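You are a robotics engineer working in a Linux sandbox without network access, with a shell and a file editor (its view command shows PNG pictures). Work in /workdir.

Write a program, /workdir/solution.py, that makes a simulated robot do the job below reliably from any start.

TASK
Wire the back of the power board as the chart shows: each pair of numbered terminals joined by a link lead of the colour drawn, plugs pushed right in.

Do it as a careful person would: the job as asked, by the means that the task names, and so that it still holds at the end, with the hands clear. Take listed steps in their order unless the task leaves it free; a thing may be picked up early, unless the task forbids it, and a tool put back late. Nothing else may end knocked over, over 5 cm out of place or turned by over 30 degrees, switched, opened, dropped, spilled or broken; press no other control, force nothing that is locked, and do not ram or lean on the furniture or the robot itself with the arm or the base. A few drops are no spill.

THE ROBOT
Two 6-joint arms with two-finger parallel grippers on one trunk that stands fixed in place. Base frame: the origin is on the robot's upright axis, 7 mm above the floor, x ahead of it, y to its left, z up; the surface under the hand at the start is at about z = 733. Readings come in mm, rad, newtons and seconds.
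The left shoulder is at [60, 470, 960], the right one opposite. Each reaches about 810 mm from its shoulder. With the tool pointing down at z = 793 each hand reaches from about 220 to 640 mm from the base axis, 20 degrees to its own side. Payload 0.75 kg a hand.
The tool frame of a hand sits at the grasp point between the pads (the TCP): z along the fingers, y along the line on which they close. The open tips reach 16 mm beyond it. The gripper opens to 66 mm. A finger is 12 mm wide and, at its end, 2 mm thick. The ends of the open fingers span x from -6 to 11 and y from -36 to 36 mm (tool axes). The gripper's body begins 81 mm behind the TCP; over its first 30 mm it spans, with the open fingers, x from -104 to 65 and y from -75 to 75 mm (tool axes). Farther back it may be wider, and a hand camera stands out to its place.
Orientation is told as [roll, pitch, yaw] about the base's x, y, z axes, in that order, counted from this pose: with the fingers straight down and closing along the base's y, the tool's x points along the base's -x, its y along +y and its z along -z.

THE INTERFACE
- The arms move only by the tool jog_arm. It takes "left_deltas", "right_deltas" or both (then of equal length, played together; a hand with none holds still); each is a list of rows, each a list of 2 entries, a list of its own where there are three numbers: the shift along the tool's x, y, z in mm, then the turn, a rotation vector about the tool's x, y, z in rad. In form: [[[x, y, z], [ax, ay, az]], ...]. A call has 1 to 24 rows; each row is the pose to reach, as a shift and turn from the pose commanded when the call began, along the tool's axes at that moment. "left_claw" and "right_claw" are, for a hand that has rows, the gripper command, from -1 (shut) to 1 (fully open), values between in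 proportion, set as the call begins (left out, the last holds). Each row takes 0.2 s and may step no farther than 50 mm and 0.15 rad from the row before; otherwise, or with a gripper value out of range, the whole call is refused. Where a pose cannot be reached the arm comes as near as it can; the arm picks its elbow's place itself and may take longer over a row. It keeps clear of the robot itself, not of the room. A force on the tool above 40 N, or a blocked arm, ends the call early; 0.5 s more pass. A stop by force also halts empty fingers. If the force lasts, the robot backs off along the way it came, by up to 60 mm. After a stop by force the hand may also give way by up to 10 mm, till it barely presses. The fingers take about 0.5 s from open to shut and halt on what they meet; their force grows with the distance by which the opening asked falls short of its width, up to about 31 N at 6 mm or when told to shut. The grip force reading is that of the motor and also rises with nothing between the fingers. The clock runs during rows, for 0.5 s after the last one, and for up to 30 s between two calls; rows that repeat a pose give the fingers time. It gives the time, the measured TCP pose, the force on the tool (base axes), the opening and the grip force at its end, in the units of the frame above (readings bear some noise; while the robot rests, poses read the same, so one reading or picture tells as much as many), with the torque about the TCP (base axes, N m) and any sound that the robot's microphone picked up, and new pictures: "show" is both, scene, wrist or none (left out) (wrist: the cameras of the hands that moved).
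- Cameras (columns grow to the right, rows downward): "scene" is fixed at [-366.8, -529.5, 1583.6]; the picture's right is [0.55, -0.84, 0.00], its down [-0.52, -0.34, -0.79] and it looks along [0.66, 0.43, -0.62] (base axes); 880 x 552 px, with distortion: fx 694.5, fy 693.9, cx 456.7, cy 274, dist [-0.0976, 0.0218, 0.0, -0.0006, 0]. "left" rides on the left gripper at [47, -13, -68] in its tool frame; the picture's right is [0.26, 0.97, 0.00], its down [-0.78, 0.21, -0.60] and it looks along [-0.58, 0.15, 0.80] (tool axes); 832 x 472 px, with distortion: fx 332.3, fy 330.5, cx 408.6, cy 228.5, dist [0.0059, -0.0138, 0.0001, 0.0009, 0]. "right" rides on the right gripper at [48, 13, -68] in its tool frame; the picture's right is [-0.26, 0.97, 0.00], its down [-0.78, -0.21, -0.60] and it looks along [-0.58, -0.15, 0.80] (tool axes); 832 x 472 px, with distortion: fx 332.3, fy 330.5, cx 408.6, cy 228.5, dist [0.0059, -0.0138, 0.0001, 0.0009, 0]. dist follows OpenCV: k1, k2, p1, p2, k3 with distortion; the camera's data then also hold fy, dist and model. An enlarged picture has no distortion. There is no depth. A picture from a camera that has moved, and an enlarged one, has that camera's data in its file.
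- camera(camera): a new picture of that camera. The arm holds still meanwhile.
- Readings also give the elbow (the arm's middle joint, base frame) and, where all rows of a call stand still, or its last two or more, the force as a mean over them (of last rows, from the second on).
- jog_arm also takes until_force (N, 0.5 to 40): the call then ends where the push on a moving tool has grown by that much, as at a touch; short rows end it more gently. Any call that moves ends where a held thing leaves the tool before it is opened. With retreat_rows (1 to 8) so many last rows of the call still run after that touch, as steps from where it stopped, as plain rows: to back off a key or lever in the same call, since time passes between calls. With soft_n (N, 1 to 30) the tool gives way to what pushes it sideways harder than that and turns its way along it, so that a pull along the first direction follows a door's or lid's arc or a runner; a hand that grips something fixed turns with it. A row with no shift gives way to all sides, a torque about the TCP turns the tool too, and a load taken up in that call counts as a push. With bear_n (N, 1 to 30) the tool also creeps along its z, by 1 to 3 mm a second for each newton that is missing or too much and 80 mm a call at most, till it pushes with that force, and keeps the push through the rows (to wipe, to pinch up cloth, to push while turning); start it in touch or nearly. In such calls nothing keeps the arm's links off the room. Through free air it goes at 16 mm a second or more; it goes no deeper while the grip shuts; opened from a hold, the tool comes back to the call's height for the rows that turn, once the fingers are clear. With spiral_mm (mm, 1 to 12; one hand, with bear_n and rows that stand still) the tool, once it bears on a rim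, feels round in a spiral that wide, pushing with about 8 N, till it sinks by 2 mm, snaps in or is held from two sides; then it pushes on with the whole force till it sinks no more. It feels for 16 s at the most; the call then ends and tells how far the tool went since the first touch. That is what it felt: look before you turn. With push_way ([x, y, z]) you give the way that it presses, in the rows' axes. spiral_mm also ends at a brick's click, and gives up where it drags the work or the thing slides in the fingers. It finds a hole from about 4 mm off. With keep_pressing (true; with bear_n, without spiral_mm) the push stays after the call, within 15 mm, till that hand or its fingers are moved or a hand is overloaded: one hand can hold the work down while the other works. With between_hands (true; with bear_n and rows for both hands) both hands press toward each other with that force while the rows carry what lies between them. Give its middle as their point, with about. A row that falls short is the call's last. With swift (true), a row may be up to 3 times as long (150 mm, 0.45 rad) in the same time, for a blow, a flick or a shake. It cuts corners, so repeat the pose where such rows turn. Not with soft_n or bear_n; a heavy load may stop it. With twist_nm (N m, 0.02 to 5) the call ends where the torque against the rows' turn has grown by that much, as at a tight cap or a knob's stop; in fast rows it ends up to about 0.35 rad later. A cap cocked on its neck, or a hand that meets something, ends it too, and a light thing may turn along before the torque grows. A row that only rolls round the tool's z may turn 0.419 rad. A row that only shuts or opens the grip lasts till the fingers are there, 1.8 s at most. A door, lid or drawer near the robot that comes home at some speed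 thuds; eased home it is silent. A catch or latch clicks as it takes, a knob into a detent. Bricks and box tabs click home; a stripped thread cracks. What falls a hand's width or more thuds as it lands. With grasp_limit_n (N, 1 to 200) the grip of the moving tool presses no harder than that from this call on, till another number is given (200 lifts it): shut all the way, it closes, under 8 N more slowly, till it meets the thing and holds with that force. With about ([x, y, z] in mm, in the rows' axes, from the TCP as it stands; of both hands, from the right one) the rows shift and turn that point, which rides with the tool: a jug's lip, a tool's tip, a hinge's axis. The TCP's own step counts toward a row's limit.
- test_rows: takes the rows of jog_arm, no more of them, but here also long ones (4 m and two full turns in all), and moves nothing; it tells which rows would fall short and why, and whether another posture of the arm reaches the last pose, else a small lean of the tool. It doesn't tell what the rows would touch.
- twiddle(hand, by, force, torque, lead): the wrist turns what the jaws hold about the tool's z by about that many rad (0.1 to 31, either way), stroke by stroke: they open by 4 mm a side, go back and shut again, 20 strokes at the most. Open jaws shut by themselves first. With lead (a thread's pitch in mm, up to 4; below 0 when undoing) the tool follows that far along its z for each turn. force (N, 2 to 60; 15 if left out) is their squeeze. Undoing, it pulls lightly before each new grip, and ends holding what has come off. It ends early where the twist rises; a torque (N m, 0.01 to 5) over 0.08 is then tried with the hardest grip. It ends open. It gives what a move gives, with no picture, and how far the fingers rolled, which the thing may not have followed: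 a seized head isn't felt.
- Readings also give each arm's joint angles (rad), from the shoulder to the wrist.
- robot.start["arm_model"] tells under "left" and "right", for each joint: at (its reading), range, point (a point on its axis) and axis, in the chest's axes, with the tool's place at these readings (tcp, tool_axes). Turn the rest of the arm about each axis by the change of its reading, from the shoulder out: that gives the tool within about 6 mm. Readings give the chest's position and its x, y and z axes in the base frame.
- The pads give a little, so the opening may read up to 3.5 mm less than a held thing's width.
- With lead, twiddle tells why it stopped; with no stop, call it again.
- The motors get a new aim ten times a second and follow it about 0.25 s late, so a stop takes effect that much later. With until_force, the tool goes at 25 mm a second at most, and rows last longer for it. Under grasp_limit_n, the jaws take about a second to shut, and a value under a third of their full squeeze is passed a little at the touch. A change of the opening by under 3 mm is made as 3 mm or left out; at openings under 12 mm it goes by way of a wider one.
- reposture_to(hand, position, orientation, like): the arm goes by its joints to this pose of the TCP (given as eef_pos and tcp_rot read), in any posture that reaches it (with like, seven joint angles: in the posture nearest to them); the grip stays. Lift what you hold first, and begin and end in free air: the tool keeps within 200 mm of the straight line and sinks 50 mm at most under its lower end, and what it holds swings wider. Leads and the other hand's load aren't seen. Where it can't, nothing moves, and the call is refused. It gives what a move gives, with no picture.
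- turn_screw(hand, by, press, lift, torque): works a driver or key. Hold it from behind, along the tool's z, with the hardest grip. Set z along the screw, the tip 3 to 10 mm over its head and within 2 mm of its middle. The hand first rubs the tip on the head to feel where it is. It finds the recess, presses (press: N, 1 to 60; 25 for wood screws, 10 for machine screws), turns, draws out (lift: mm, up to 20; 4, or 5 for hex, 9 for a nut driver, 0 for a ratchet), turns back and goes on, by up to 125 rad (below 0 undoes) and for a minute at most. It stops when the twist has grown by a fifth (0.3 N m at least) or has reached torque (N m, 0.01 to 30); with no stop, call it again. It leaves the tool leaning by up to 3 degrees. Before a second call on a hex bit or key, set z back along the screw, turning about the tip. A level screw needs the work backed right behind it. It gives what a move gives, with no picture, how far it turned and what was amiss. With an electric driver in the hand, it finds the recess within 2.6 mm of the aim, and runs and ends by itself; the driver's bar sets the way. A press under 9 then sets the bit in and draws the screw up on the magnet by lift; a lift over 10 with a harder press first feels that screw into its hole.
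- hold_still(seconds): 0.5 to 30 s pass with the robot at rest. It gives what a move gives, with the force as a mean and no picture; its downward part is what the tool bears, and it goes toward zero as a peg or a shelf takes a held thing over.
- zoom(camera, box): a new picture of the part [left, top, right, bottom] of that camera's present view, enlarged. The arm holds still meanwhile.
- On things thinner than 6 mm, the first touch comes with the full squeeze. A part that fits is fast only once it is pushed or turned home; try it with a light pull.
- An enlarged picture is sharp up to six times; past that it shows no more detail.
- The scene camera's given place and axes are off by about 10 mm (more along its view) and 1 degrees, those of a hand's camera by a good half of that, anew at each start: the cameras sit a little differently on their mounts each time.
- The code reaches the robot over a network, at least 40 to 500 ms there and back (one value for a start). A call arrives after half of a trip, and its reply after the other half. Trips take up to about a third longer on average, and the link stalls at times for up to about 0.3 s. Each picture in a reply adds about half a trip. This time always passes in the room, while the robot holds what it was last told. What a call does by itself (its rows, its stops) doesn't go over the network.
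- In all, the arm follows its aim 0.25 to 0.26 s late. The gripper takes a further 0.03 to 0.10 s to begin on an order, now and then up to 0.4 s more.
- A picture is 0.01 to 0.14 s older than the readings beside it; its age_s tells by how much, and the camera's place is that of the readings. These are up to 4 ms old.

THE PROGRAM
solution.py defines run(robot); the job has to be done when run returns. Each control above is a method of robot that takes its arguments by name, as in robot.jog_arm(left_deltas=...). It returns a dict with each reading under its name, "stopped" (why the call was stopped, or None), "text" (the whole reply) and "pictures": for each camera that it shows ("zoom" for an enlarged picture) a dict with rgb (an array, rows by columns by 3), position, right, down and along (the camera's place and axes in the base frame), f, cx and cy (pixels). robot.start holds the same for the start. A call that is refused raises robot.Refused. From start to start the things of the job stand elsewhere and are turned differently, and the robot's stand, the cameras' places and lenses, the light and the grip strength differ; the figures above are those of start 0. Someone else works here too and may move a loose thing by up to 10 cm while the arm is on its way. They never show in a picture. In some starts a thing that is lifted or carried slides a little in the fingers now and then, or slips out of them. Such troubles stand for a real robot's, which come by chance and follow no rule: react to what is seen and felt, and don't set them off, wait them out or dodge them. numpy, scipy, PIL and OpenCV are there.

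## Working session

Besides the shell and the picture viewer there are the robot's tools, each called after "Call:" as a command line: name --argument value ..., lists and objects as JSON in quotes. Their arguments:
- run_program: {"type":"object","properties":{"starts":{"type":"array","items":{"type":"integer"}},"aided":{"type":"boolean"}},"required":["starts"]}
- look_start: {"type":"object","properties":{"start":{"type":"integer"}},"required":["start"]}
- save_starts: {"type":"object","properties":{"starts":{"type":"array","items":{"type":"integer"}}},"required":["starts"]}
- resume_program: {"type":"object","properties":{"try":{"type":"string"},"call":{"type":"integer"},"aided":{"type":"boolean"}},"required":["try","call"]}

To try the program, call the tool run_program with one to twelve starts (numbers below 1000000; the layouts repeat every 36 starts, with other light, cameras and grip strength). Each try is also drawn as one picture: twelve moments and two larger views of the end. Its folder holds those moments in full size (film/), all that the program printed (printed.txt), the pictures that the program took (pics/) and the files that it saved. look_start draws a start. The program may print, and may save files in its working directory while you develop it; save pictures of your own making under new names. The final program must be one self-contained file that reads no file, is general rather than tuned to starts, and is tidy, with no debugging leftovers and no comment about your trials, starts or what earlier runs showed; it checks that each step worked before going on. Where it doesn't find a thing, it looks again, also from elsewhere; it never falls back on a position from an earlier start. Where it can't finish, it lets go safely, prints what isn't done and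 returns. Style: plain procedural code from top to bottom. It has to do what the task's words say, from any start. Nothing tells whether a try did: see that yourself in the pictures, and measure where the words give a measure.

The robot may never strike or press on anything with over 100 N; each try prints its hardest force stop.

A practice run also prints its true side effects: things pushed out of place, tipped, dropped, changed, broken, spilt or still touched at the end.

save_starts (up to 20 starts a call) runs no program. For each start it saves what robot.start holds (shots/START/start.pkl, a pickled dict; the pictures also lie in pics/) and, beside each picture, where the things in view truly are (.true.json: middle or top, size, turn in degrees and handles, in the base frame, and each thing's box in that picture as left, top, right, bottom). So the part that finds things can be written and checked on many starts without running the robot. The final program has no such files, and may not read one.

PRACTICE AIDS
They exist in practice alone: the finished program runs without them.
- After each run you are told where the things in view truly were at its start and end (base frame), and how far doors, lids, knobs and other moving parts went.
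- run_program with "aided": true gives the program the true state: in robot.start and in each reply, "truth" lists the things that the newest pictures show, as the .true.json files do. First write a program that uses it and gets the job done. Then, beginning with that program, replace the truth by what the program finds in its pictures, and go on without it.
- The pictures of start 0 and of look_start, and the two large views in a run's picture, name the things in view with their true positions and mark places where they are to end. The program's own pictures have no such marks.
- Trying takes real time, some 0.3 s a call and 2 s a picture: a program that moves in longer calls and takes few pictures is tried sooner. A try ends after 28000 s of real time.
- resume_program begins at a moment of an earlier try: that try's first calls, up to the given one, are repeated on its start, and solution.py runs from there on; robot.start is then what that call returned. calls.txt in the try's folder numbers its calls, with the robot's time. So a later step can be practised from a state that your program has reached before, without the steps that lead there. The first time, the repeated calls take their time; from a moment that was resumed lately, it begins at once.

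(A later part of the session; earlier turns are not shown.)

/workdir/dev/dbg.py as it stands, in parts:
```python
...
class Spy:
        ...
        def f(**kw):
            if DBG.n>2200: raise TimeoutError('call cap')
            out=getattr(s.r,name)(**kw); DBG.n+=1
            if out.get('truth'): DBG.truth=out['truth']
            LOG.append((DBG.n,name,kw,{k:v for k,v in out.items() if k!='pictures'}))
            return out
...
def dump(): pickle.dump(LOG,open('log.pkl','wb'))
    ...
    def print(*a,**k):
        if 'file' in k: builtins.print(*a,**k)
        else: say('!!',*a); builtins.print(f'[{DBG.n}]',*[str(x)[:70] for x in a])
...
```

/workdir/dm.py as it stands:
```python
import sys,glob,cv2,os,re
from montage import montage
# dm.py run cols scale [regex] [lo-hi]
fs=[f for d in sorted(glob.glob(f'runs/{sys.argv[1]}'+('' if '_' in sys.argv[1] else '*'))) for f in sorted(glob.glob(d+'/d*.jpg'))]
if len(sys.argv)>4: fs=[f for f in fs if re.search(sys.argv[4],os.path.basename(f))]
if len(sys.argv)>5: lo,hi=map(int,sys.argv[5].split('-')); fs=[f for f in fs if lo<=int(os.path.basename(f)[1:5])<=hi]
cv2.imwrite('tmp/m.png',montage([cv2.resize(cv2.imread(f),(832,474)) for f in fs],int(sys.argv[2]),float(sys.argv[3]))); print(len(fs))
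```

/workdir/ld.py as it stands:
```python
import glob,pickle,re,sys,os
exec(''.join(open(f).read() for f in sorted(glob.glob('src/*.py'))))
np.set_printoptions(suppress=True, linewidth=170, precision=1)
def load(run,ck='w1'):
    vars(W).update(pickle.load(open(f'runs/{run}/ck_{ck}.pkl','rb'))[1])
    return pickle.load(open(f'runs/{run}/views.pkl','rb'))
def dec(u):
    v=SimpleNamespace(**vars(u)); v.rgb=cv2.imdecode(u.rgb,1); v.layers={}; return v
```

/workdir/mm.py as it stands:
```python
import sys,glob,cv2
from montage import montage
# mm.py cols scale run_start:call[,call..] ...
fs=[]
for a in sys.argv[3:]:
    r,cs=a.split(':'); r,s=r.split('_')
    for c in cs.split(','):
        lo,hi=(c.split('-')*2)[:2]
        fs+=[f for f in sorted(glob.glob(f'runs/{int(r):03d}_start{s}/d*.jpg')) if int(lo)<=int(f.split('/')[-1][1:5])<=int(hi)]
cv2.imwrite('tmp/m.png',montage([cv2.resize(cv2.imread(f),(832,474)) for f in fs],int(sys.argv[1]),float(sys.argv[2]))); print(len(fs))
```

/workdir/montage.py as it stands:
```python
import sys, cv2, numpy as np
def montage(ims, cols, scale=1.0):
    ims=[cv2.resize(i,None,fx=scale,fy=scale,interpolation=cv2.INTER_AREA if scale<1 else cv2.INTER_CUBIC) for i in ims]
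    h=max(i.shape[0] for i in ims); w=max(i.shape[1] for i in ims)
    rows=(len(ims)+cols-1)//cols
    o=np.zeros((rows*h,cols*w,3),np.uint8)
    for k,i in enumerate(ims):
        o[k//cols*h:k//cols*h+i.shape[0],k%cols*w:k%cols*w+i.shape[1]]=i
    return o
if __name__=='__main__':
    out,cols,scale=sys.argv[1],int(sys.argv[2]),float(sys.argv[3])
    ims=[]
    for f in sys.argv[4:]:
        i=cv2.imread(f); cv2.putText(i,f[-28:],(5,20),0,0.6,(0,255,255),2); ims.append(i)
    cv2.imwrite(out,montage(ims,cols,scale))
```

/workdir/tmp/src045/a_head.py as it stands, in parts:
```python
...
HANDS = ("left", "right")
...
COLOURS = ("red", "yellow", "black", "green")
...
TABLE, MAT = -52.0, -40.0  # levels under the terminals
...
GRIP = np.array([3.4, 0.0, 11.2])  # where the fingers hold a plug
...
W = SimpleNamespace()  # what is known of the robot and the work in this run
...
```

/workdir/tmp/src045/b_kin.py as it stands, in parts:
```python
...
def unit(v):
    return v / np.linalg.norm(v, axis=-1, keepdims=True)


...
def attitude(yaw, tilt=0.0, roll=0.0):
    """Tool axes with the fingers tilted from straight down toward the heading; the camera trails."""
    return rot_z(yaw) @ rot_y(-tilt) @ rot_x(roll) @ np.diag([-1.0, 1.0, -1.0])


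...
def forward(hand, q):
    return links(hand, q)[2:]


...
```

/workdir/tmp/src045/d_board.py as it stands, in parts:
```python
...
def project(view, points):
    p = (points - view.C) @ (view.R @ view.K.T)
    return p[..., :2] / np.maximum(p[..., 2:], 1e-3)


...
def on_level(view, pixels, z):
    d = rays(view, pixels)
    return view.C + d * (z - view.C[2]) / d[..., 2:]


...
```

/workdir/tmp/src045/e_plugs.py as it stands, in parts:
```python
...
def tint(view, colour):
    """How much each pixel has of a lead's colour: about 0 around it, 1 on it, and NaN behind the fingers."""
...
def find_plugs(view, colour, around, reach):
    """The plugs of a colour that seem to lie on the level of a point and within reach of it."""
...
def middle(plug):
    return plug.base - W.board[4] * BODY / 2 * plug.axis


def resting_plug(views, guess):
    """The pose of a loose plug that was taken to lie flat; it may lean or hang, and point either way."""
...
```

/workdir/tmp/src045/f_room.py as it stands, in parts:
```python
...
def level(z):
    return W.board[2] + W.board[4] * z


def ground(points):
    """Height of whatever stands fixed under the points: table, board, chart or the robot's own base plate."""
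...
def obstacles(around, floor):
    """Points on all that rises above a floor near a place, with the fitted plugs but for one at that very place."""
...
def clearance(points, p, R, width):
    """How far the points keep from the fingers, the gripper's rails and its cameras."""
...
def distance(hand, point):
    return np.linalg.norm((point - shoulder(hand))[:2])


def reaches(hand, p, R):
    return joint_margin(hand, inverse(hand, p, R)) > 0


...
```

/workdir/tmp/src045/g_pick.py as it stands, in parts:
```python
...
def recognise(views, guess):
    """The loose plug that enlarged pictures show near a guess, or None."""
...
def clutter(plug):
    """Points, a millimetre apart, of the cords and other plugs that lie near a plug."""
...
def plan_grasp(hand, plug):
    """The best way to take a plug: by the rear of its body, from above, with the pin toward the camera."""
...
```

```bash
cd /workdir; cat sl.sh; ./sl.sh 045 1 215 300 | cut -c1-170 | head -40; python3 dm.py 045_start1 3 0.55 . 222-272
```

```text
#!/bin/bash
# sl.sh run start lo hi
awk -F'[][]' -v a=$3 -v b=$4 '$2>=a && $2<=b' runs/$1_start$2/say.txt | grep -v "   plan" | sed -E 's/ +/ /g; s/([0-9]\.[0-9])[0-9]+/\1/g; s/push None //' | cut -c1-170
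[216] at [14.9 75.4 8.6] miss [-0.7 0.3 -1.5 ] push [ 0. 0. -12.] F [0.3, -0.5, 13.5] w 5.5
[217] at [14.9 75.4 8.1] miss [-0.7 0.3 -0.5] push [ 0. 0. -21.1] F [2.5, -1.8, 22.4] w 5.5
[218] at [15.4 75.1 8.1] miss [-0.2 0.0 -0.0] push [ 0. 0. -26.8] F [4.5, -3.1, 30.8] w 5.5
[219] at [15.6 75.4 8.1] miss [-0.0 0.4 -0.0] push [ 3. 0. -27.1] F [1.0, -2.8, 29.2] w 5.5
[220] at [15.4 74.8 8.1] miss [-0.1 -0.1 0.0] push [ -3. 0. -27.6] F [4.7, -1.1, 30.6] w 5.5
[221] at [15.7 75.5 7.7] miss [ 0.0 0.5 -0.3] push [ 0. 3. -27.3] F [-0.3, -3.3, 29.4] w 5.5
[222] at [15.3 74.5 7.9] miss [-0.2 -0.4 0.2] push [ 0. -3. -27.6] F [-0.7, 3.9, 29.9] w 5.5
[223] at [15.4 74.6 7.7 ] miss [-0.2 -0.3 -0.3 ] push [ 0. 0. -29.7] F [4.3, -2.2, 33.3] w 5.5
[224] at [15.4 75.2 8.9] miss [-0.0 0.5 1.2] push [0. 0. 0.] F [-1.2, 0.6, 1.3] w 5.5
[224] PRESS left gap -0.2 lean 0.3 w 5.5 d 551 F 1.3 was 0.6
[226] FLUSH 4 True
[227] back [-28. 17. -14.] 0.4 0.4
[228] at [-10.4 96.4 -5.5] miss [-0.3 -0.1 -0.4] F [6.8, -3.3, -2.6] w 15.3
[229] at [-15.2 99.4 2.1] miss [-2.8 0.9 -1.9] F [3.4, -2.9, -3.4] w 15.3
[230] at [-15.3 99.8 13.2] miss [-0.8 -0.1 -0.4] F [4.0, -3.1, -3.9] w 15.3
[231] at [-16.2 101.6 23.2 ] miss [ 0.3 0.1 -0.1] F [6.1, -3.6, -3.8] w 15.3
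[232] at [-18.4 103.7 33.0] miss [0.1 0.5 0.0] F [6.6, -3.2, -2.5] w 15.3
[232] SEATED 4 True [([540.0, 176.0, 792.0], 0)]
[235] ck w1
[235] === FIT yellow 8 left
[239] confirm yellow [164.5 441.7 -54.4] [-0.9 0.3 0. ] s64 t90 moved [ 1.5 0.2 -7.4] truth d[12, -9, 10] t90
[240] confirm yellow [147.6 413.5 -52.5] [-0.9 0.3 -0.0] s61 t89 moved [ 0.4 -0.3 -5.5] truth d[12, -9, 8] t90
[240] survey left yellow [174. 437. -47.] [([165, 442], 0.6), ([148, 414], 0.6)]
[240] chosen [148. 414. -53.] left
[241] at [170.0 436.9 3.9] miss [ 0.7 -1.2 -0.7] F [-12.6, -2.3, 0.6] w 33.9
[244] at [152.3 396.5 -17.2] miss [-1.0 -5.8 -1.9] F [14.0, 1.5, -3.0] w 33.9
[246] inspect NONE yellow [159. 407. -52.] 0.6
[246] !! Socket 8: a plug was not where it had been seen
[249] back [-0. -0. -0.] 0.0 0.0
[258] === FIT yellow 8 left
[262] confirm yellow [148.0 411.8 -48.9 ] [-0.9 0.3 -0.0] s56 t90 moved [-0.4 0.0 -1.9] truth d[11, -8, 4] t90
[263] confirm yellow [165.7 440.1 -53.0] [-0.9 0.3 0. ] s63 t90 moved [ 1.1 0.8 -6.0] truth d[10, -8, 9] t90
[263] survey left yellow [159. 407. -47.] [([148, 412], 0.5), ([166, 440], 0.6)]
[263] chosen [166. 440. -53.] left
[264] at [182.5 464.9 4.5 ] miss [-1.3 -0.3 0.4] F [-11.6, -3.4, 0.6] w 33.9
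[267] at [168.3 426.6 -16.6] miss [-1.0 -3.1 -0.6] F [14.8, 2.0, -2.5] w 33.9
[269] inspect NONE yellow [177. 434. -53.] 0.6
[269] !! Socket 8: a plug was not where it had been seen
[272] back [ 0. -0. 0.] 0.0 0.0
[282] === FIT yellow 8 left
12
```

View /workdir/tmp/m.png

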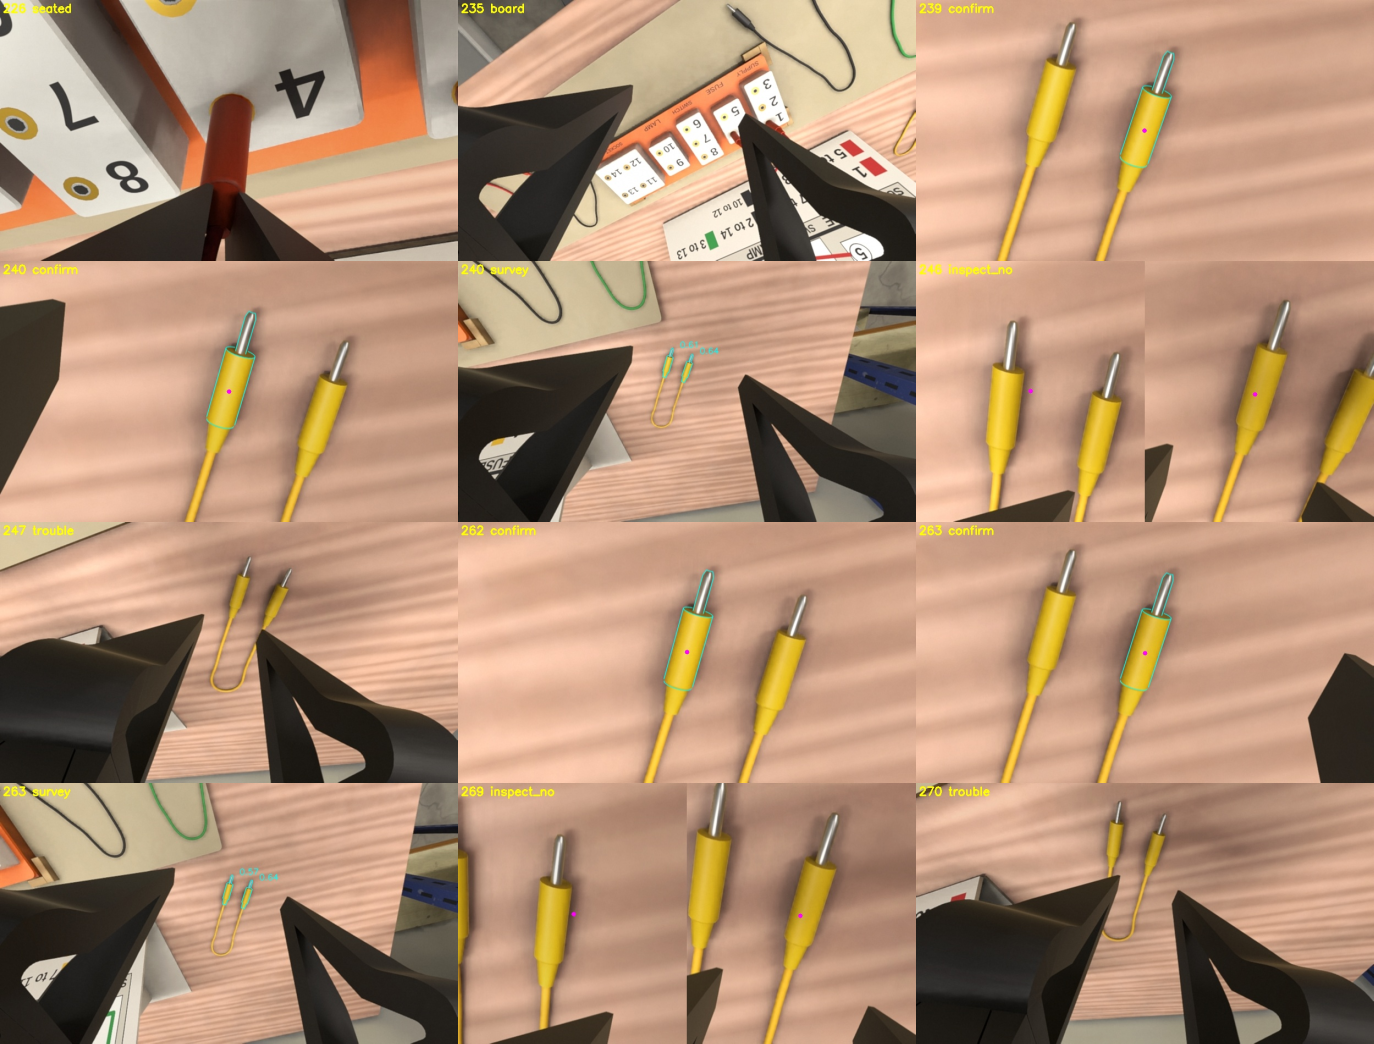

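```bash
cd /workdir && ls runs/045_start1/pics | wc -l; ls runs/045_start1/pics | sed -n '1,4p'; cat > t58.py <<'E'
exec(open('ld.py').read())
import json
np.set_printoptions(precision=2)
run=sys.argv[1]; E=load(run)
calls=[l.split() for l in open(f'runs/{run}/calls.txt') if l[0].isdigit()]; zs=[int(c[0]) for c in calls if c[3]=='zoom']
js=sorted(glob.glob(f'runs/{run}/pics/*zoom*.json')); print(len(zs),len(js))
for e in E:
    if e[1]=='inspect' and int(sys.argv[2])<=e[4]['n']<=int(sys.argv[3]):
        v=dec(e[2]); h=v.hand; p,R=forward(h,v.motors); told=p-W.stand[h]+R@W.camera[h][0]
        P=np.array([json.load(open(j))['position'] for j in js]); k=np.linalg.norm(P-told,axis=1).argmin()
        g=SimpleNamespace(base=e[4]['base'],axis=e[4]['axis'],colour=e[4]['colour'],view=v); r=recognise([v],g)
        print(e[4]['n'],'told-used',P[k]-told,'q',v.motors,r and (on_level(v,project(v,middle(r)),ground(middle(r))+4.8),middle(r),round(r.score,2)))
E
OMP_NUM_THREADS=1 python3 t58.py 045_start1 240 295; sed -n '240,247p' runs/045_start1/calls.txt;  OMP_NUM_THREADS=1 python3 t58.py 039_start1 190 215
```

```text
638
000_left.json
000_left.png
000_right.json
000_right.png
316 316
246 told-used [-0.    0.1  -0.01] q [-0.16  1.09  0.55  0.09  1.43 -0.65] (array([631.95, 515.96, 732.36]), array([633.34, 514.19, 726.66]), np.float64(0.81))
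246 told-used [-0.28 -0.04  0.58] q [-0.1   1.    0.81  0.1   1.26 -0.58] (array([625.77, 526.24, 732.36]), array([627.67, 526.39, 726.62]), np.float64(0.65))
269 told-used [0.06 0.26 0.03] q [-0.23  1.08  0.58  0.14  1.35 -0.72] (array([642.87, 547.02, 732.36]), array([644.68, 545.12, 726.56]), np.float64(0.73))
269 told-used [-0.12  0.14  0.41] q [-0.17  0.99  0.82  0.14  1.2  -0.67] (array([637.18, 555.93, 732.36]), array([639.73, 555.84, 725.86]), np.float64(0.72))
293 told-used [-0.19  0.16  0.02] q [-0.16  1.09  0.55  0.1   1.42 -0.64] (array([631.53, 516.98, 732.36]), array([632.84, 515.36, 726.79]), np.float64(0.83))
293 told-used [-0.2   0.22  0.09] q [-0.09  1.02  0.77  0.09  1.28 -0.58] (array([626.36, 526.29, 732.36]), array([627.83, 526.47, 727.56]), np.float64(0.68))
240 354.0 s zoom
241 357.2 s jog_arm
242 358.4 s hold_still
243 358.6 s zoom
244 359.8 s jog_arm
245 361.0 s hold_still
246 361.2 s zoom
247 364.9 s zoom
552 552
199 told-used [0.08 0.05 0.04] q [-0.17  1.09  0.56  0.1   1.43 -0.64] (array([631.43, 516.67, 733.84]), array([632.47, 515.34, 729.72]), np.float64(0.83))
199 told-used [-0.67  0.9  -0.49] q [-0.1   1.01  0.79  0.09  1.28 -0.58] (array([627.02, 526.12, 733.84]), array([628.42, 526.13, 729.61]), np.float64(0.68))
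```

```bash
cd /workdir && cat > t59.py <<'E'
exec(open('ld.py').read())
out=[]
for run in sys.argv[2:]:
    E=[e for e in load(run) if e[1]=='inspect']
    for a,b in list(zip(E[::2],E[1::2]))[:20]:
        row=[]
        for e in (a,b):
            v=dec(e[2]); g=SimpleNamespace(base=e[4]['base'],axis=e[4]['axis'],colour=e[4]['colour'],view=v)
            gs=find_plugs(v,g.colour,middle(g),22); gs=[x for x in gs if x.axis@g.axis>0.9]
            if not gs: break
            g=min(gs,key=lambda x:np.linalg.norm(x.base-g.base)); r=resting_plug([v],g)
            if r.score<0.45: break
            ts=[t for t in e[3] if g.colour+' link plug' in t['name']]; c=r.base-W.board[4]*11*r.axis
            t=min(ts,key=lambda t:np.linalg.norm(t['centre']-c))['centre'] if ts else [0,0,0]
            row.append((v.motors,c,v.C,np.array(t,float),v.tool,W.offset[v.hand].copy()))
        else: out.append((run,a[4]['n'],v.hand,row))
pickle.dump(out,open(sys.argv[1],'wb'))
E
export OMP_NUM_THREADS=1; (python3 t59.py tmp/i1.pkl 045_start1 045_start11 045_start22 045_start7 045_start8 039_start11 & python3 t59.py tmp/i2.pkl 045_start13 045_start16 045_start17 045_start19 045_start21 045_start23; wait)
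cat > t60.py <<'E'
exec(open('ld.py').read())
D=pickle.load(open('tmp/i1.pkl','rb'))+pickle.load(open('tmp/i2.pkl','rb')); rows=[]
for run,n,h,(a,b) in D:
    s=unit(b[1]-b[2]); d=b[1]-a[1]; d=d-s*d[2]/s[2]; rows.append((np.linalg.norm(d),run,n,h,d,a,b))
print(len(rows),np.percentile([r[0] for r in rows],[25,50,75,90]))
for r in sorted(rows,key=lambda r:-r[0])[:26]:
    a,b=r[5:]; f=lambda x:(x[1]-x[3]).round().astype(int) if np.linalg.norm(x[1]-x[3])<40 else ''
    print(r[1][4:],r[2],r[3][0],r[4][:2],'q',(a[0]*100).round().astype(int),'dq',((b[0]-a[0])*100).round().astype(int),'err',f(a),f(b))
E
python3 t60.py
```

```text
212 [0.4 0.6 1.  5.6]
start1 416 l [-5.8 13. ] q [-15 110  54  10 144 -63] dq [  6  -9  24   0 -16   5] err [-7 -2 -8] [-13  11  -8]
start1 444 l [-6.  12.7] q [-24 109  54  14 137 -70] dq [  7 -12  30   0 -19   5] err [-8 -2 -9] [-14  11  -9]
start1 246 l [-5.6 12.3] q [-16 109  55   9 143 -65] dq [  7 -10  26   0 -16   6] err [-7 -1 -9] [-13  11  -8]
start1 316 l [-5.9 12.1] q [-23 109  55  14 136 -71] dq [  7  -9  25  -1 -16   5] err [-8 -1 -9] [-14  11  -9]
start11 500 r [-8.2 10.4] q [ 19  89  90   4 142 -74] dq [ -6  19 -31   0  12  -5] err [16 13 -9] [ 8 23 -8]
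start1 473 l [-5.3 12. ] q [-17 109  55   9 143 -64] dq [  6  -8  23   0 -15   6] err [-7 -1 -9] [-13  11  -8]
start11 326 r [-7.9 10.5] q [ 18  88  90   5 144 -78] dq [ -6  20 -31  -1  12  -4] err [16 13 -9] [ 8 23 -8]
start1 340 l [-5.2 11.7] q [-17 109  55   9 142 -64] dq [  7  -8  23   0 -14   6] err [-8  0 -9] [-13  11  -8]
start1 269 l [-4.9 11.3] q [-23 108  58  14 135 -72] dq [  6  -8  24   0 -16   5] err [ -9  -1 -11] [-14  11  -9]
start1 364 l [-5.7 10.8] q [-22 109  56  14 135 -72] dq [  7 -11  28   0 -17   5] err [-9  0 -9] [-15  11  -8]
start1 293 l [-4.7 11.1] q [-16 109  55  10 142 -64] dq [  7  -7  22   0 -14   6] err [-8  0 -8] [-13  11  -6]
start11 425 r [ 5.9 -7.6] q [ 10 108  56  -6 138 -36] dq [  8  -7  21  -2 -14   8] err [ 7 26 -8] [14 18 -9]
start11 383 r [ 5.  -7.4] q [ 11 106  60  -6 136 -36] dq [  7  -6  19  -1 -12   8] err [ 8 24 -8] [14 17 -9]
start11 475 r [ 4.9 -7.4] q [ 11 107  58  -6 136 -36] dq [  8  -7  18  -2 -12   9] err [ 7 25 -7] [14 17 -9]
start11 345 r [ 4.6 -7.4] q [ 10 106  59  -6 136 -35] dq [  8  -6  18  -2 -12   9] err [ 8 25 -8] [14 17 -9]
start11 453 r [-4.7  7.3] q [ 16  92  82  10 133 -35] dq [ -7  11 -15   1   4  -7] err [15 16 -9] [10 23 -8]
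start11 449 r [-4.   5.9] q [ 16  83 103  11 130 -81] dq [ -6  18 -28   0  12  -4] err [ 16  13 -10] [12 19 -9]
start1 392 l [-2.9  6.3] q [-22 110  53   9 144 -69] dq [ 6 -2 11  0 -9  6] err [-7 -2 -9] [-10   4  -9]
start11 364 r [-3.3  5.8] q [ 16  83 102  11 131 -80] dq [ -6  17 -26   0   9  -4] err [16 13 -9] [13 19 -9]
start11 318 r [-3.7  4.9] q [ 16  83 104  11 130 -80] dq [ -6  17 -26   0  10  -5] err [17 13 -9] [13 18 -9]
start11 407 r [-2.6  5.2] q [ 23  90  87 -10 125 -20] dq [-8  8 -9  2  0 -8] err [ 17  13 -10] [14 18 -9]
start11 403 r [-2.9  4.9] q [ 16  82 104  11 129 -80] dq [ -6  17 -25   0   9  -5] err [16 13 -9] [13 18 -9]
start11 322 r [-2.3  4. ] q [ 24  90  87  -9 126 -21] dq [-8  7 -7  2 -1 -8] err [ 17  13 -10] [14 17 -9]
start11 528 r [-1.9  4. ] q [ 20  85 100  -2 114 -56] dq [ -7  14 -20   2   6  -7] err [16 14 -9] [14 18 -8]
start1 530 l [-1.6 -3.8] q [ 84  86  97   9 125  88] dq [  4  22 -37   0  15   4] err [-5  7 -5] [-6  3 -6]
start16 894 l [-1.9  1.5] q [ 18  13 224   1  73 106] dq [  7  14 -12   0  -2   8] err [-6  5 -9] [-8  5 -4]
```

```bash
cd /workdir && ./sl.sh 045 22 235 660 | grep -v " at \[\|confirm\|back\|ring\|FLUSH" | cut -c1-150 | head -50; python3 dm.py 045_start22 4 0.42 'survey|inspect' 300-480
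```

```text
[239] SEATED 4 True [([427.0, 56.0, 799.0], 1)]
[242] ck w1
[242] === FIT yellow 9 right
[248] survey right yellow [ 49. -582. -47.] [([41, -592], 0.8), ([84, -602], 0.6)]
[248] chosen [ 84. -602. -50.] right
[254] inspect yellow [ 83.1 -601.2 -48.2] [-0.7 -0.6 -0. ] s98 t90 moved [-0.6 0.6 1.2 ] truth d[-3, -2, 1] t90
[260] picked True w 8.2
[267] held angle 90 y 0.1 out 16.7 tip [33.7 -0.2 12.2] s80 w 8.2 world y-213 t90 truth[285.0, -125.0, 900.0] y147.0 t90
[267] swivel to 13 ()
[278] held angle 13 y -0.2 out 17.7 tip [10.9 -0.3 41.5] s62 w 8.3 world y-26 t23 truth[321.0, -157.0, 819.0] y-170.0 t23
[283] held angle 14 y 0.4 out 18.6 tip [10.8 -0.3 42.5] s53 w 8.3 world y-246 t2 truth[430.0, -55.0, 823.0] y129.0 t1
[293] LANDED [ -0.0 -0.4 -12.6 ]
[305] PRESS right gap 0.2 lean 0.2 w 5.7 d 561 F 0.7 was 1.0
[313] SEATED 9 True [([432.0, -53.0, 799.0], 1)]
[313] === FIT yellow 8 right
[317] survey right yellow [-125. -31. -35.] [([-94, -13], 0.8)]
[317] chosen [-94. -13. -35.] right
[323] inspect yellow [-93.6 -13.4 -34.9] [-0.5 -0.7 -0.3] s96 t71 moved [ 0.0 -0.1 -0.1] truth d[-2, -2, 0] t72
[329] picked False w 8.5
[329] stage
[334] === FIT yellow 8 right
[338] survey right yellow [-125. -34. -35.] [([-121, -27], 0.7)]
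[338] chosen [-121. -27. -36.] right
[344] inspect yellow [-119.7 -26.9 -36.7 ] [-0.6 -0.7 -0.2] s99 t77 moved [ 0.8 -0.3 -0.4] truth d[-2, -3, 2] t77
[350] picked False w 1.9
[350] stage
[355] === FIT yellow 8 right
[365] survey right yellow [-125. -34. -35.] [([-119, -25], 0.7)]
[365] chosen [-119. -25. -36.] right
[371] inspect yellow [-119.3 -24.6 -36.1] [-0.5 -0.7 -0.1] s95 t79 moved [0.1 0.0 0.1 ] truth d[-2, -2, 1] t78
[377] picked False w 8.2
[377] stage
[382] === FIT yellow 8 right
[392] survey right yellow [-125. -34. -35.] [([-121, -28], 0.8)]
[392] chosen [-121. -28. -36.] right
[398] inspect yellow [-120.3 -27.9 -37.0] [-0.5 -0.7 -0.2] s100 t78 moved [ 0.5 0.2 -0.9] truth d[-2, -2, 2] t78
[404] picked False w 8.2
[404] stage
[409] === FIT yellow 8 right
[419] survey right yellow [-125. -34. -35.] [([-121, -28], 0.7)]
[419] chosen [-121. -28. -36.] right
[425] inspect yellow [-120.8 -27.8 -36.1] [-0.6 -0.7 -0.2 ] s101 t78 moved [ 0.3 -0.0 -0.1] truth d[-2, -2, 1] t78
[433] picked False w 1.9
[433] stage
[438] === FIT yellow 8 right
[448] survey right yellow [-125. -34. -35.] [([-118, -24], 0.8)]
[458] survey right yellow [-120. -80. -35.] [([-118, -24], 0.6)]
[458] chosen [-118. -24. -36.] right
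[464] inspect yellow [-118.3 -24.4 -35.7] [-0.5 -0.7 -0.2] s100 t77 moved [ 0.0 -0.1 -0.0] truth d[-2, -2, 1] t77
[470] inspect yellow [-118.3 -24.3 -36.1] [-0.5 -0.7 -0.2] s89 t78 moved [ 0.0 0.1 -0.3] truth d[-2, -3, 1] t77
15
```

View /workdir/tmp/m.png

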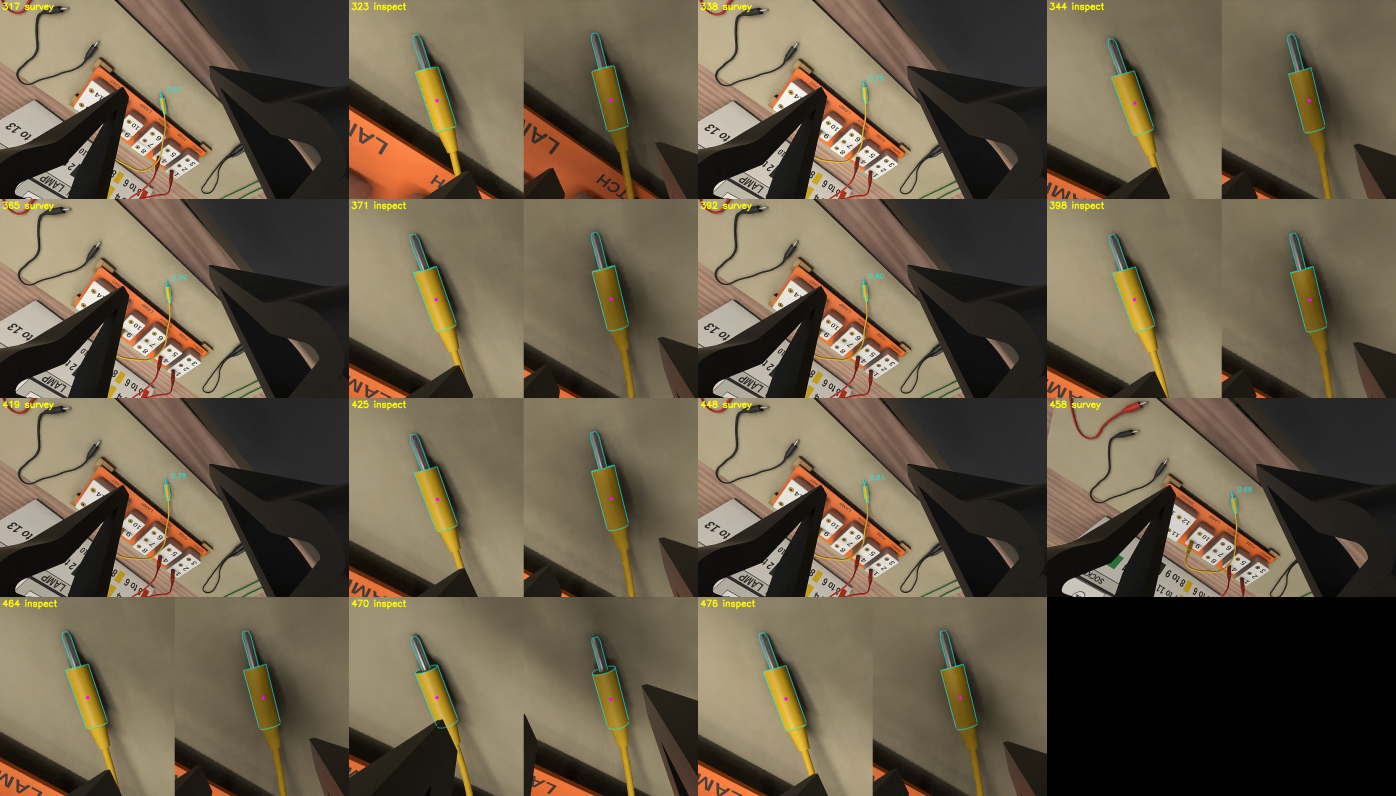

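```bash
cd /workdir && awk -F'[][]' '$2>=313 && $2<=470' runs/045_start22/say.txt | grep plan | head -12 | tr '\n' ';'; cat > t61.py <<'E'
exec(open('ld.py').read())
np.set_printoptions(precision=2)
run=sys.argv[1]; E=[e for e in load(run,sys.argv[3]) if e[1]=='inspect' and e[4]['n']==int(sys.argv[2])]
vs=[dec(e[2]) for e in E]; e=E[1]; plug=recognise(vs,SimpleNamespace(base=e[4]['base'],axis=e[4]['axis'],colour=e[4]['colour'],view=vs[1]))
print(plug.base,plug.axis,W.board)
for hand in HANDS:
    yaw, dip = np.arctan2(-plug.axis[1], -plug.axis[0]), np.arcsin(-plug.axis[2])
    floor = max(min(middle(plug)[2], level(MAT + 2)) - 1, middle(plug)[2] - 7, ground(middle(plug)) + 1)
    fixed, loose = obstacles(middle(plug), floor), clutter(plug); print(hand,distance(hand,plug.base),len(loose),vars(plan_grasp(hand,plug)).get('cost'))
    for tilt in (-.15,0,.16,.3):
        R=attitude(yaw,tilt); p=plug.base-17*plug.axis-R@GRIP; x,y,_=((loose-p)@R).T
        print(tilt,reaches(hand,p,R),round(clearance(fixed,p,R,20),1),np.sum((x > -5) & (x < 11) & (np.abs(y) < 13)))
v=vs[1]; cv2.imwrite('tmp/m.png',cv2.resize(np.hstack([(np.nan_to_num(tint(v,c))*150).clip(0,255).astype(np.uint8) for c in COLOURS]),None,fx=.4,fy=.4))
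E
OMP_NUM_THREADS=1 python3 t61.py 045_start22 371 w2
```

```text
[317]    plan left 2.63 18.0 True;[317]    plan right 2.63 18.0 True;[317]    plan right 2.63 18.0 True;[323]    plan right 5.17 20.0 False;[338]    plan left 0.58 20.0 True;[338]    plan right 0.58 20.0 True;[338]    plan right 0.58 20.0 True;[344]    plan right 5.08 20.0 False;[365]    plan left 0.83 20.0 True;[365]    plan right 0.83 20.0 True;[365]    plan right 0.83 20.0 True;[371]    plan right 5.50 20.0 False;[302.74 -48.43 753.58] [-0.59 -0.78 -0.19] [416.87 -18.28 788.62   0.06   0.97]
left 571.6620948097747 529 5.366666666666667
-0.15 True 8.4 93
0 True 15.4 92
0.16 True 17.5 92
0.3 True 19.6 93
right 485.4008097714672 529 5.366666666666667
-0.15 True 8.4 93
0 True 15.4 92
0.16 True 17.5 92
0.3 True 19.6 93
```

View /workdir/tmp/m.png

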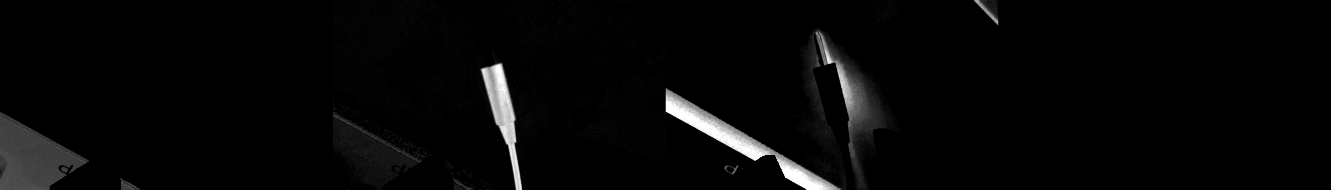

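```bash
cd /workdir && grep -n "=== FIT\|!!" runs/045_start18/say.txt | cut -d: -f2- | cut -c1-60 | sed -n '14,40p' | tr '\n' ';'; ./sl.sh 045 18 1476 1522 | cut -c1-150; python3 dm.py 045_start18 3 0.55 . 1476-1524
```

```text
[829] === FIT green 13 right;[853] === FIT green 13 right;[927] === FIT black 14 right;[994] === FIT black 2 left;[1037] === FIT black 2 left;[1120] === FIT black 10 right;[1148] === FIT black 10 right;[1221] === FIT black 12 right;[1248] !! Socket 12: stopped in row 14 (right hand): the hel;[1264] === FIT black 12 right;[1320] !! Socket 12: stopped in row 14 (right hand): the hel;[1336] === FIT black 12 right;[1381] !! Socket 12: stopped in row 14 (right hand): the hel;[1396] === FIT black 12 right;[1428] !! Socket 12: stopped in row 14 (right hand): the hel;[1443] === FIT black 12 right;[1475] !! Socket 12: stopped in row 14 (right hand): the hel;[1490] === FIT black 12 right;[1521] !! Socket 12: stopped in row 14 (right hand): the hel;[1536] === FIT black 12 right;[1573] !! Socket 12: a plug sits askew in the fingers;[1591] === FIT black 12 right;[1622] !! Socket 12: stopped in row 14 (right hand): the hel;[1637] === FIT black 12 right;[1669] !! Socket 12: stopped in row 14 (right hand): the hel;[1684] === FIT black 12 right;[1715] !! Socket 12: stopped in row 12 (right hand): the hel;[1479] back [ 0. -0. 0.] 0.5 0.5
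[1490] === FIT black 12 right
[1494] confirm black [-84.0 -93.1 -33.7] [ 0.2 -0.9 -0.2] s79 t73 moved [-0.4 1.2 0.8] truth d[-2, 0, -1] t75
[1495] confirm NONE black [-79. -2. -35.] 0.6
[1496] confirm NONE black [-80. -5. -35.] 0.6
[1497] confirm NONE black [ 32. 93. -35.] 0.8
[1498] confirm black [-83.4 -93.2 -35.3] [ 0.2 -0.9 -0.2] s39 t76 moved [-16.2 33.7 -0.6] truth d[-3, 0, 1] t75
[1499] confirm NONE black [ 19. 143. -35.] 0.8
[1500] confirm NONE black [-66. 35. -35.] 0.6
[1500] survey right black [-88. -76. -35.] [([-84, -93], 0.7)]
[1500] chosen [-84. -93. -34.] right
[1501] at [-120.1 -87.5 25.9] miss [0.9 0.3 1.6] F [0.9, 1.9, 1.7] w 34.1
[1504] at [-80.3 -81.5 4.1] miss [-0.1 -3.1 -0.1] F [-6.2, -5.2, 1.0] w 34.1
[1506] inspect black [-83.0 -93.0 -35.9] [ 0.2 -0.9 -0.2] s77 t74 moved [ 0.8 0.1 -2.0] truth d[-3, -1, 1] t75
[1507] at [-80.2 -78.4 -37.1] miss [-1.0 -0.2 -0.1] F [-4.6, -4.5, 1.5] w 20.1
[1508] at [-79.5 -77.5 -50.8 ] miss [-0.3 0.6 1.2] push [0. 0. 0.] F [-3.7, -4.1, 2.3] w 20.1
[1509] at [-78.2 -77.2 -52.0] miss [0.9 0.9 1.9] push [0. 0. 0.] F [-2.0, -2.1, 2.3] w 20.1
[1510] at [-78.7 -77.7 -52.0] miss [-0.4 -0.4 -0. ] push [0. 0. 0.] F [1.1, 0.3, -0.2] w 20.1
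[1512] at [-79.5 -78.5 -7.4] miss [-1.1 -1.2 0.6] F [-0.2, -0.6, -4.8] w 7.8
[1512] picked True w 7.8
[1514] held angle 75 y 0.2 out 16.5 tip [31.5 -0.1 20.3] s61 w 7.8 world y-168 t75 truth[399.0, -145.0, 795.0] y-29.0 t75
[1514] swivel to 13 ()
[1515] at [-96.2 -81.9 -9. ] miss [-2.1 9.1 4.7] F [-1.0, 5.5, 2.7] w 8.1
[1516] at [-74.0 -85.6 -24.2] miss [-3.4 4.8 0.9] F [-4.0, 1.7, 3.7] w 8.1
[1517] at [-71.7 -84.9 -32.1 ] miss [-3.4 5.1 0.7] F [-3.2, 2.5, 3.1] w 8.1
[1518] at [-70.4 -85.9 -32.0] miss [-2.1 4.1 0.7] F [-1.5, 3.7, 1.1] w 8.1
[1519] at [-70.4 -86.3 -32.2] miss [-2.1 3.7 0.6] F [-1.1, 2.2, 1.7] w 8.1
[1521] !! Socket 12: stopped in row 14 (right hand): the held thing left the tool; the commanded pose is now the measured one
12
```

View /workdir/tmp/m.png

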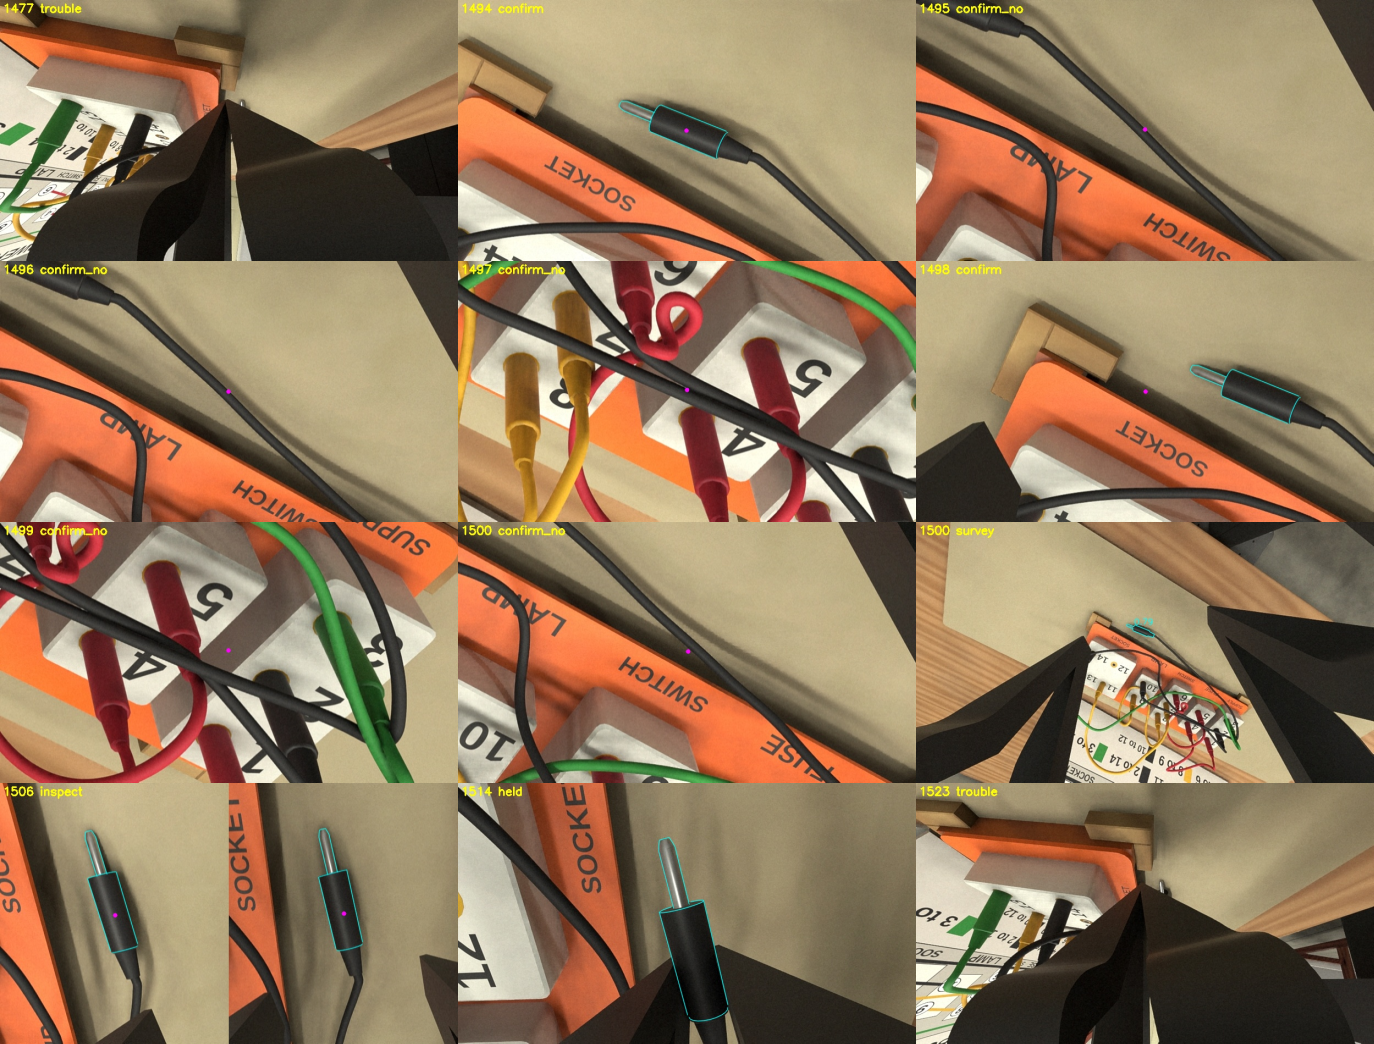

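```bash
cd /workdir && f(){ ./sl.sh 045 $1 $2 $3 | grep -v " at \[\|confirm\|back\|ring\|FLUSH\|survey\|PRESS" | sed -E 's/moved.*truth/truth/; s/tip \[[^]]*\]//' | cut -c1-105; }; f 18 1120 1248; echo; f 22 1400 1625 | grep "FIT\|chosen\|picked\|!!\|swivel"| tr '\n' ';'; echo; f 1 1250 1425 | grep "FIT\|chosen\|picked\|!!\|swivel"| tr '\n' ';'; python3 mm.py 3 0.55 45_18:1120,1222-1232 45_22:1626,1644 45_1:1426 45_17:1084,1121 
```

```text
[1120] ck w6
[1120] === FIT black 10 right
[1130] chosen [-114. 240. -38.] left
[1136] inspect black [-115.3 240.8 -34.7] [-0.8 -0.4 0.0] s79 t91 truth d[-4, -1, 1] t90
[1143] picked True w 8.1
[1143] stage
[1148] === FIT black 10 right
[1156] chosen [-145. 78. -38.] right
[1162] inspect black [-145.3 76.8 -35.7] [-1. 0.0 0.0] s87 t91 truth d[-5, 0, 2] t90
[1170] picked True w 7.8
[1172] held angle 90 y 0.7 out 17.2  s52 w 7.8 world y85 t90 truth[353.0, 7.0, 789.0] y85.0 t90
[1172] swivel to 13 ()
[1184] held angle 27 y -0.2 out 20.0  s79 w 8.1 world y-64 t18 truth[379.0, -188.0, 810.0] y-119.0 t18
[1189] held angle 27 y -0.2 out 20.4  s41 w 8.1 world y-219 t0 truth[463.0, -98.0, 817.0] y175.0 t1
[1199] LANDED [ 0.2 -0.2 -11.0]
[1221] SEATED 10 True [([463.0, -99.0, 791.0], 1)]
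[1221] === FIT black 12 right
[1225] chosen [-93. 164. -38.] right
[1231] inspect black [-94.7 161.6 -31.8] [-0.8 0.1 -0.5 ] s81 t60 truth d[-5, 0, 0] t60
[1238] picked True w 8.1
[1240] held angle 86 y -0.3 out 15.4  s53 w 8.1 world y82 t60 truth[400.0, 83.0, 802.0] y-114.0 t60
[1240] swivel to 13 ()
[1248] !! Socket 12: stopped in row 14 (right hand): the held thing left the tool; the commanded pose is 

[1428] === FIT black 10 right;[1448] chosen [-135. 216. -38.] left;[1462] picked False w 1.9;[1467] === FIT black 10 right;[1475] chosen [-121. 10. -31.] right;[1487] picked False w 1.9;[1492] === FIT black 10 right;[1522] chosen [-128. 231. -35.] left;[1538] picked True w 8.2;[1543] === FIT black 10 right;[1556] chosen [-136. 32. -35.] right;[1568] picked False w 1.9;[1573] === FIT black 10 right;[1603] chosen [-136. -36. -40.] right;[1616] picked True w 7.8;[1618] swivel to 13 ();[1624] !! Socket 10: stopped in row 6 (right hand): the held thing left the tool; the commanded pose is n;
[1287] === FIT black 12 left;[1293] chosen [-139. -249. -38.] right;[1317] picked True w 8.5;[1322] === FIT black 12 left;[1344] chosen [-100. -217. -38.] right;[1357] picked True w 8.5;[1362] === FIT black 12 left;[1384] chosen [-143. -80. -38.] left;[1398] picked False w 7.8;[1403] === FIT black 12 left;[1413] chosen [-129. -55. -37.] left;[1424] !! Socket 12: the left hand lost its plug;8
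```

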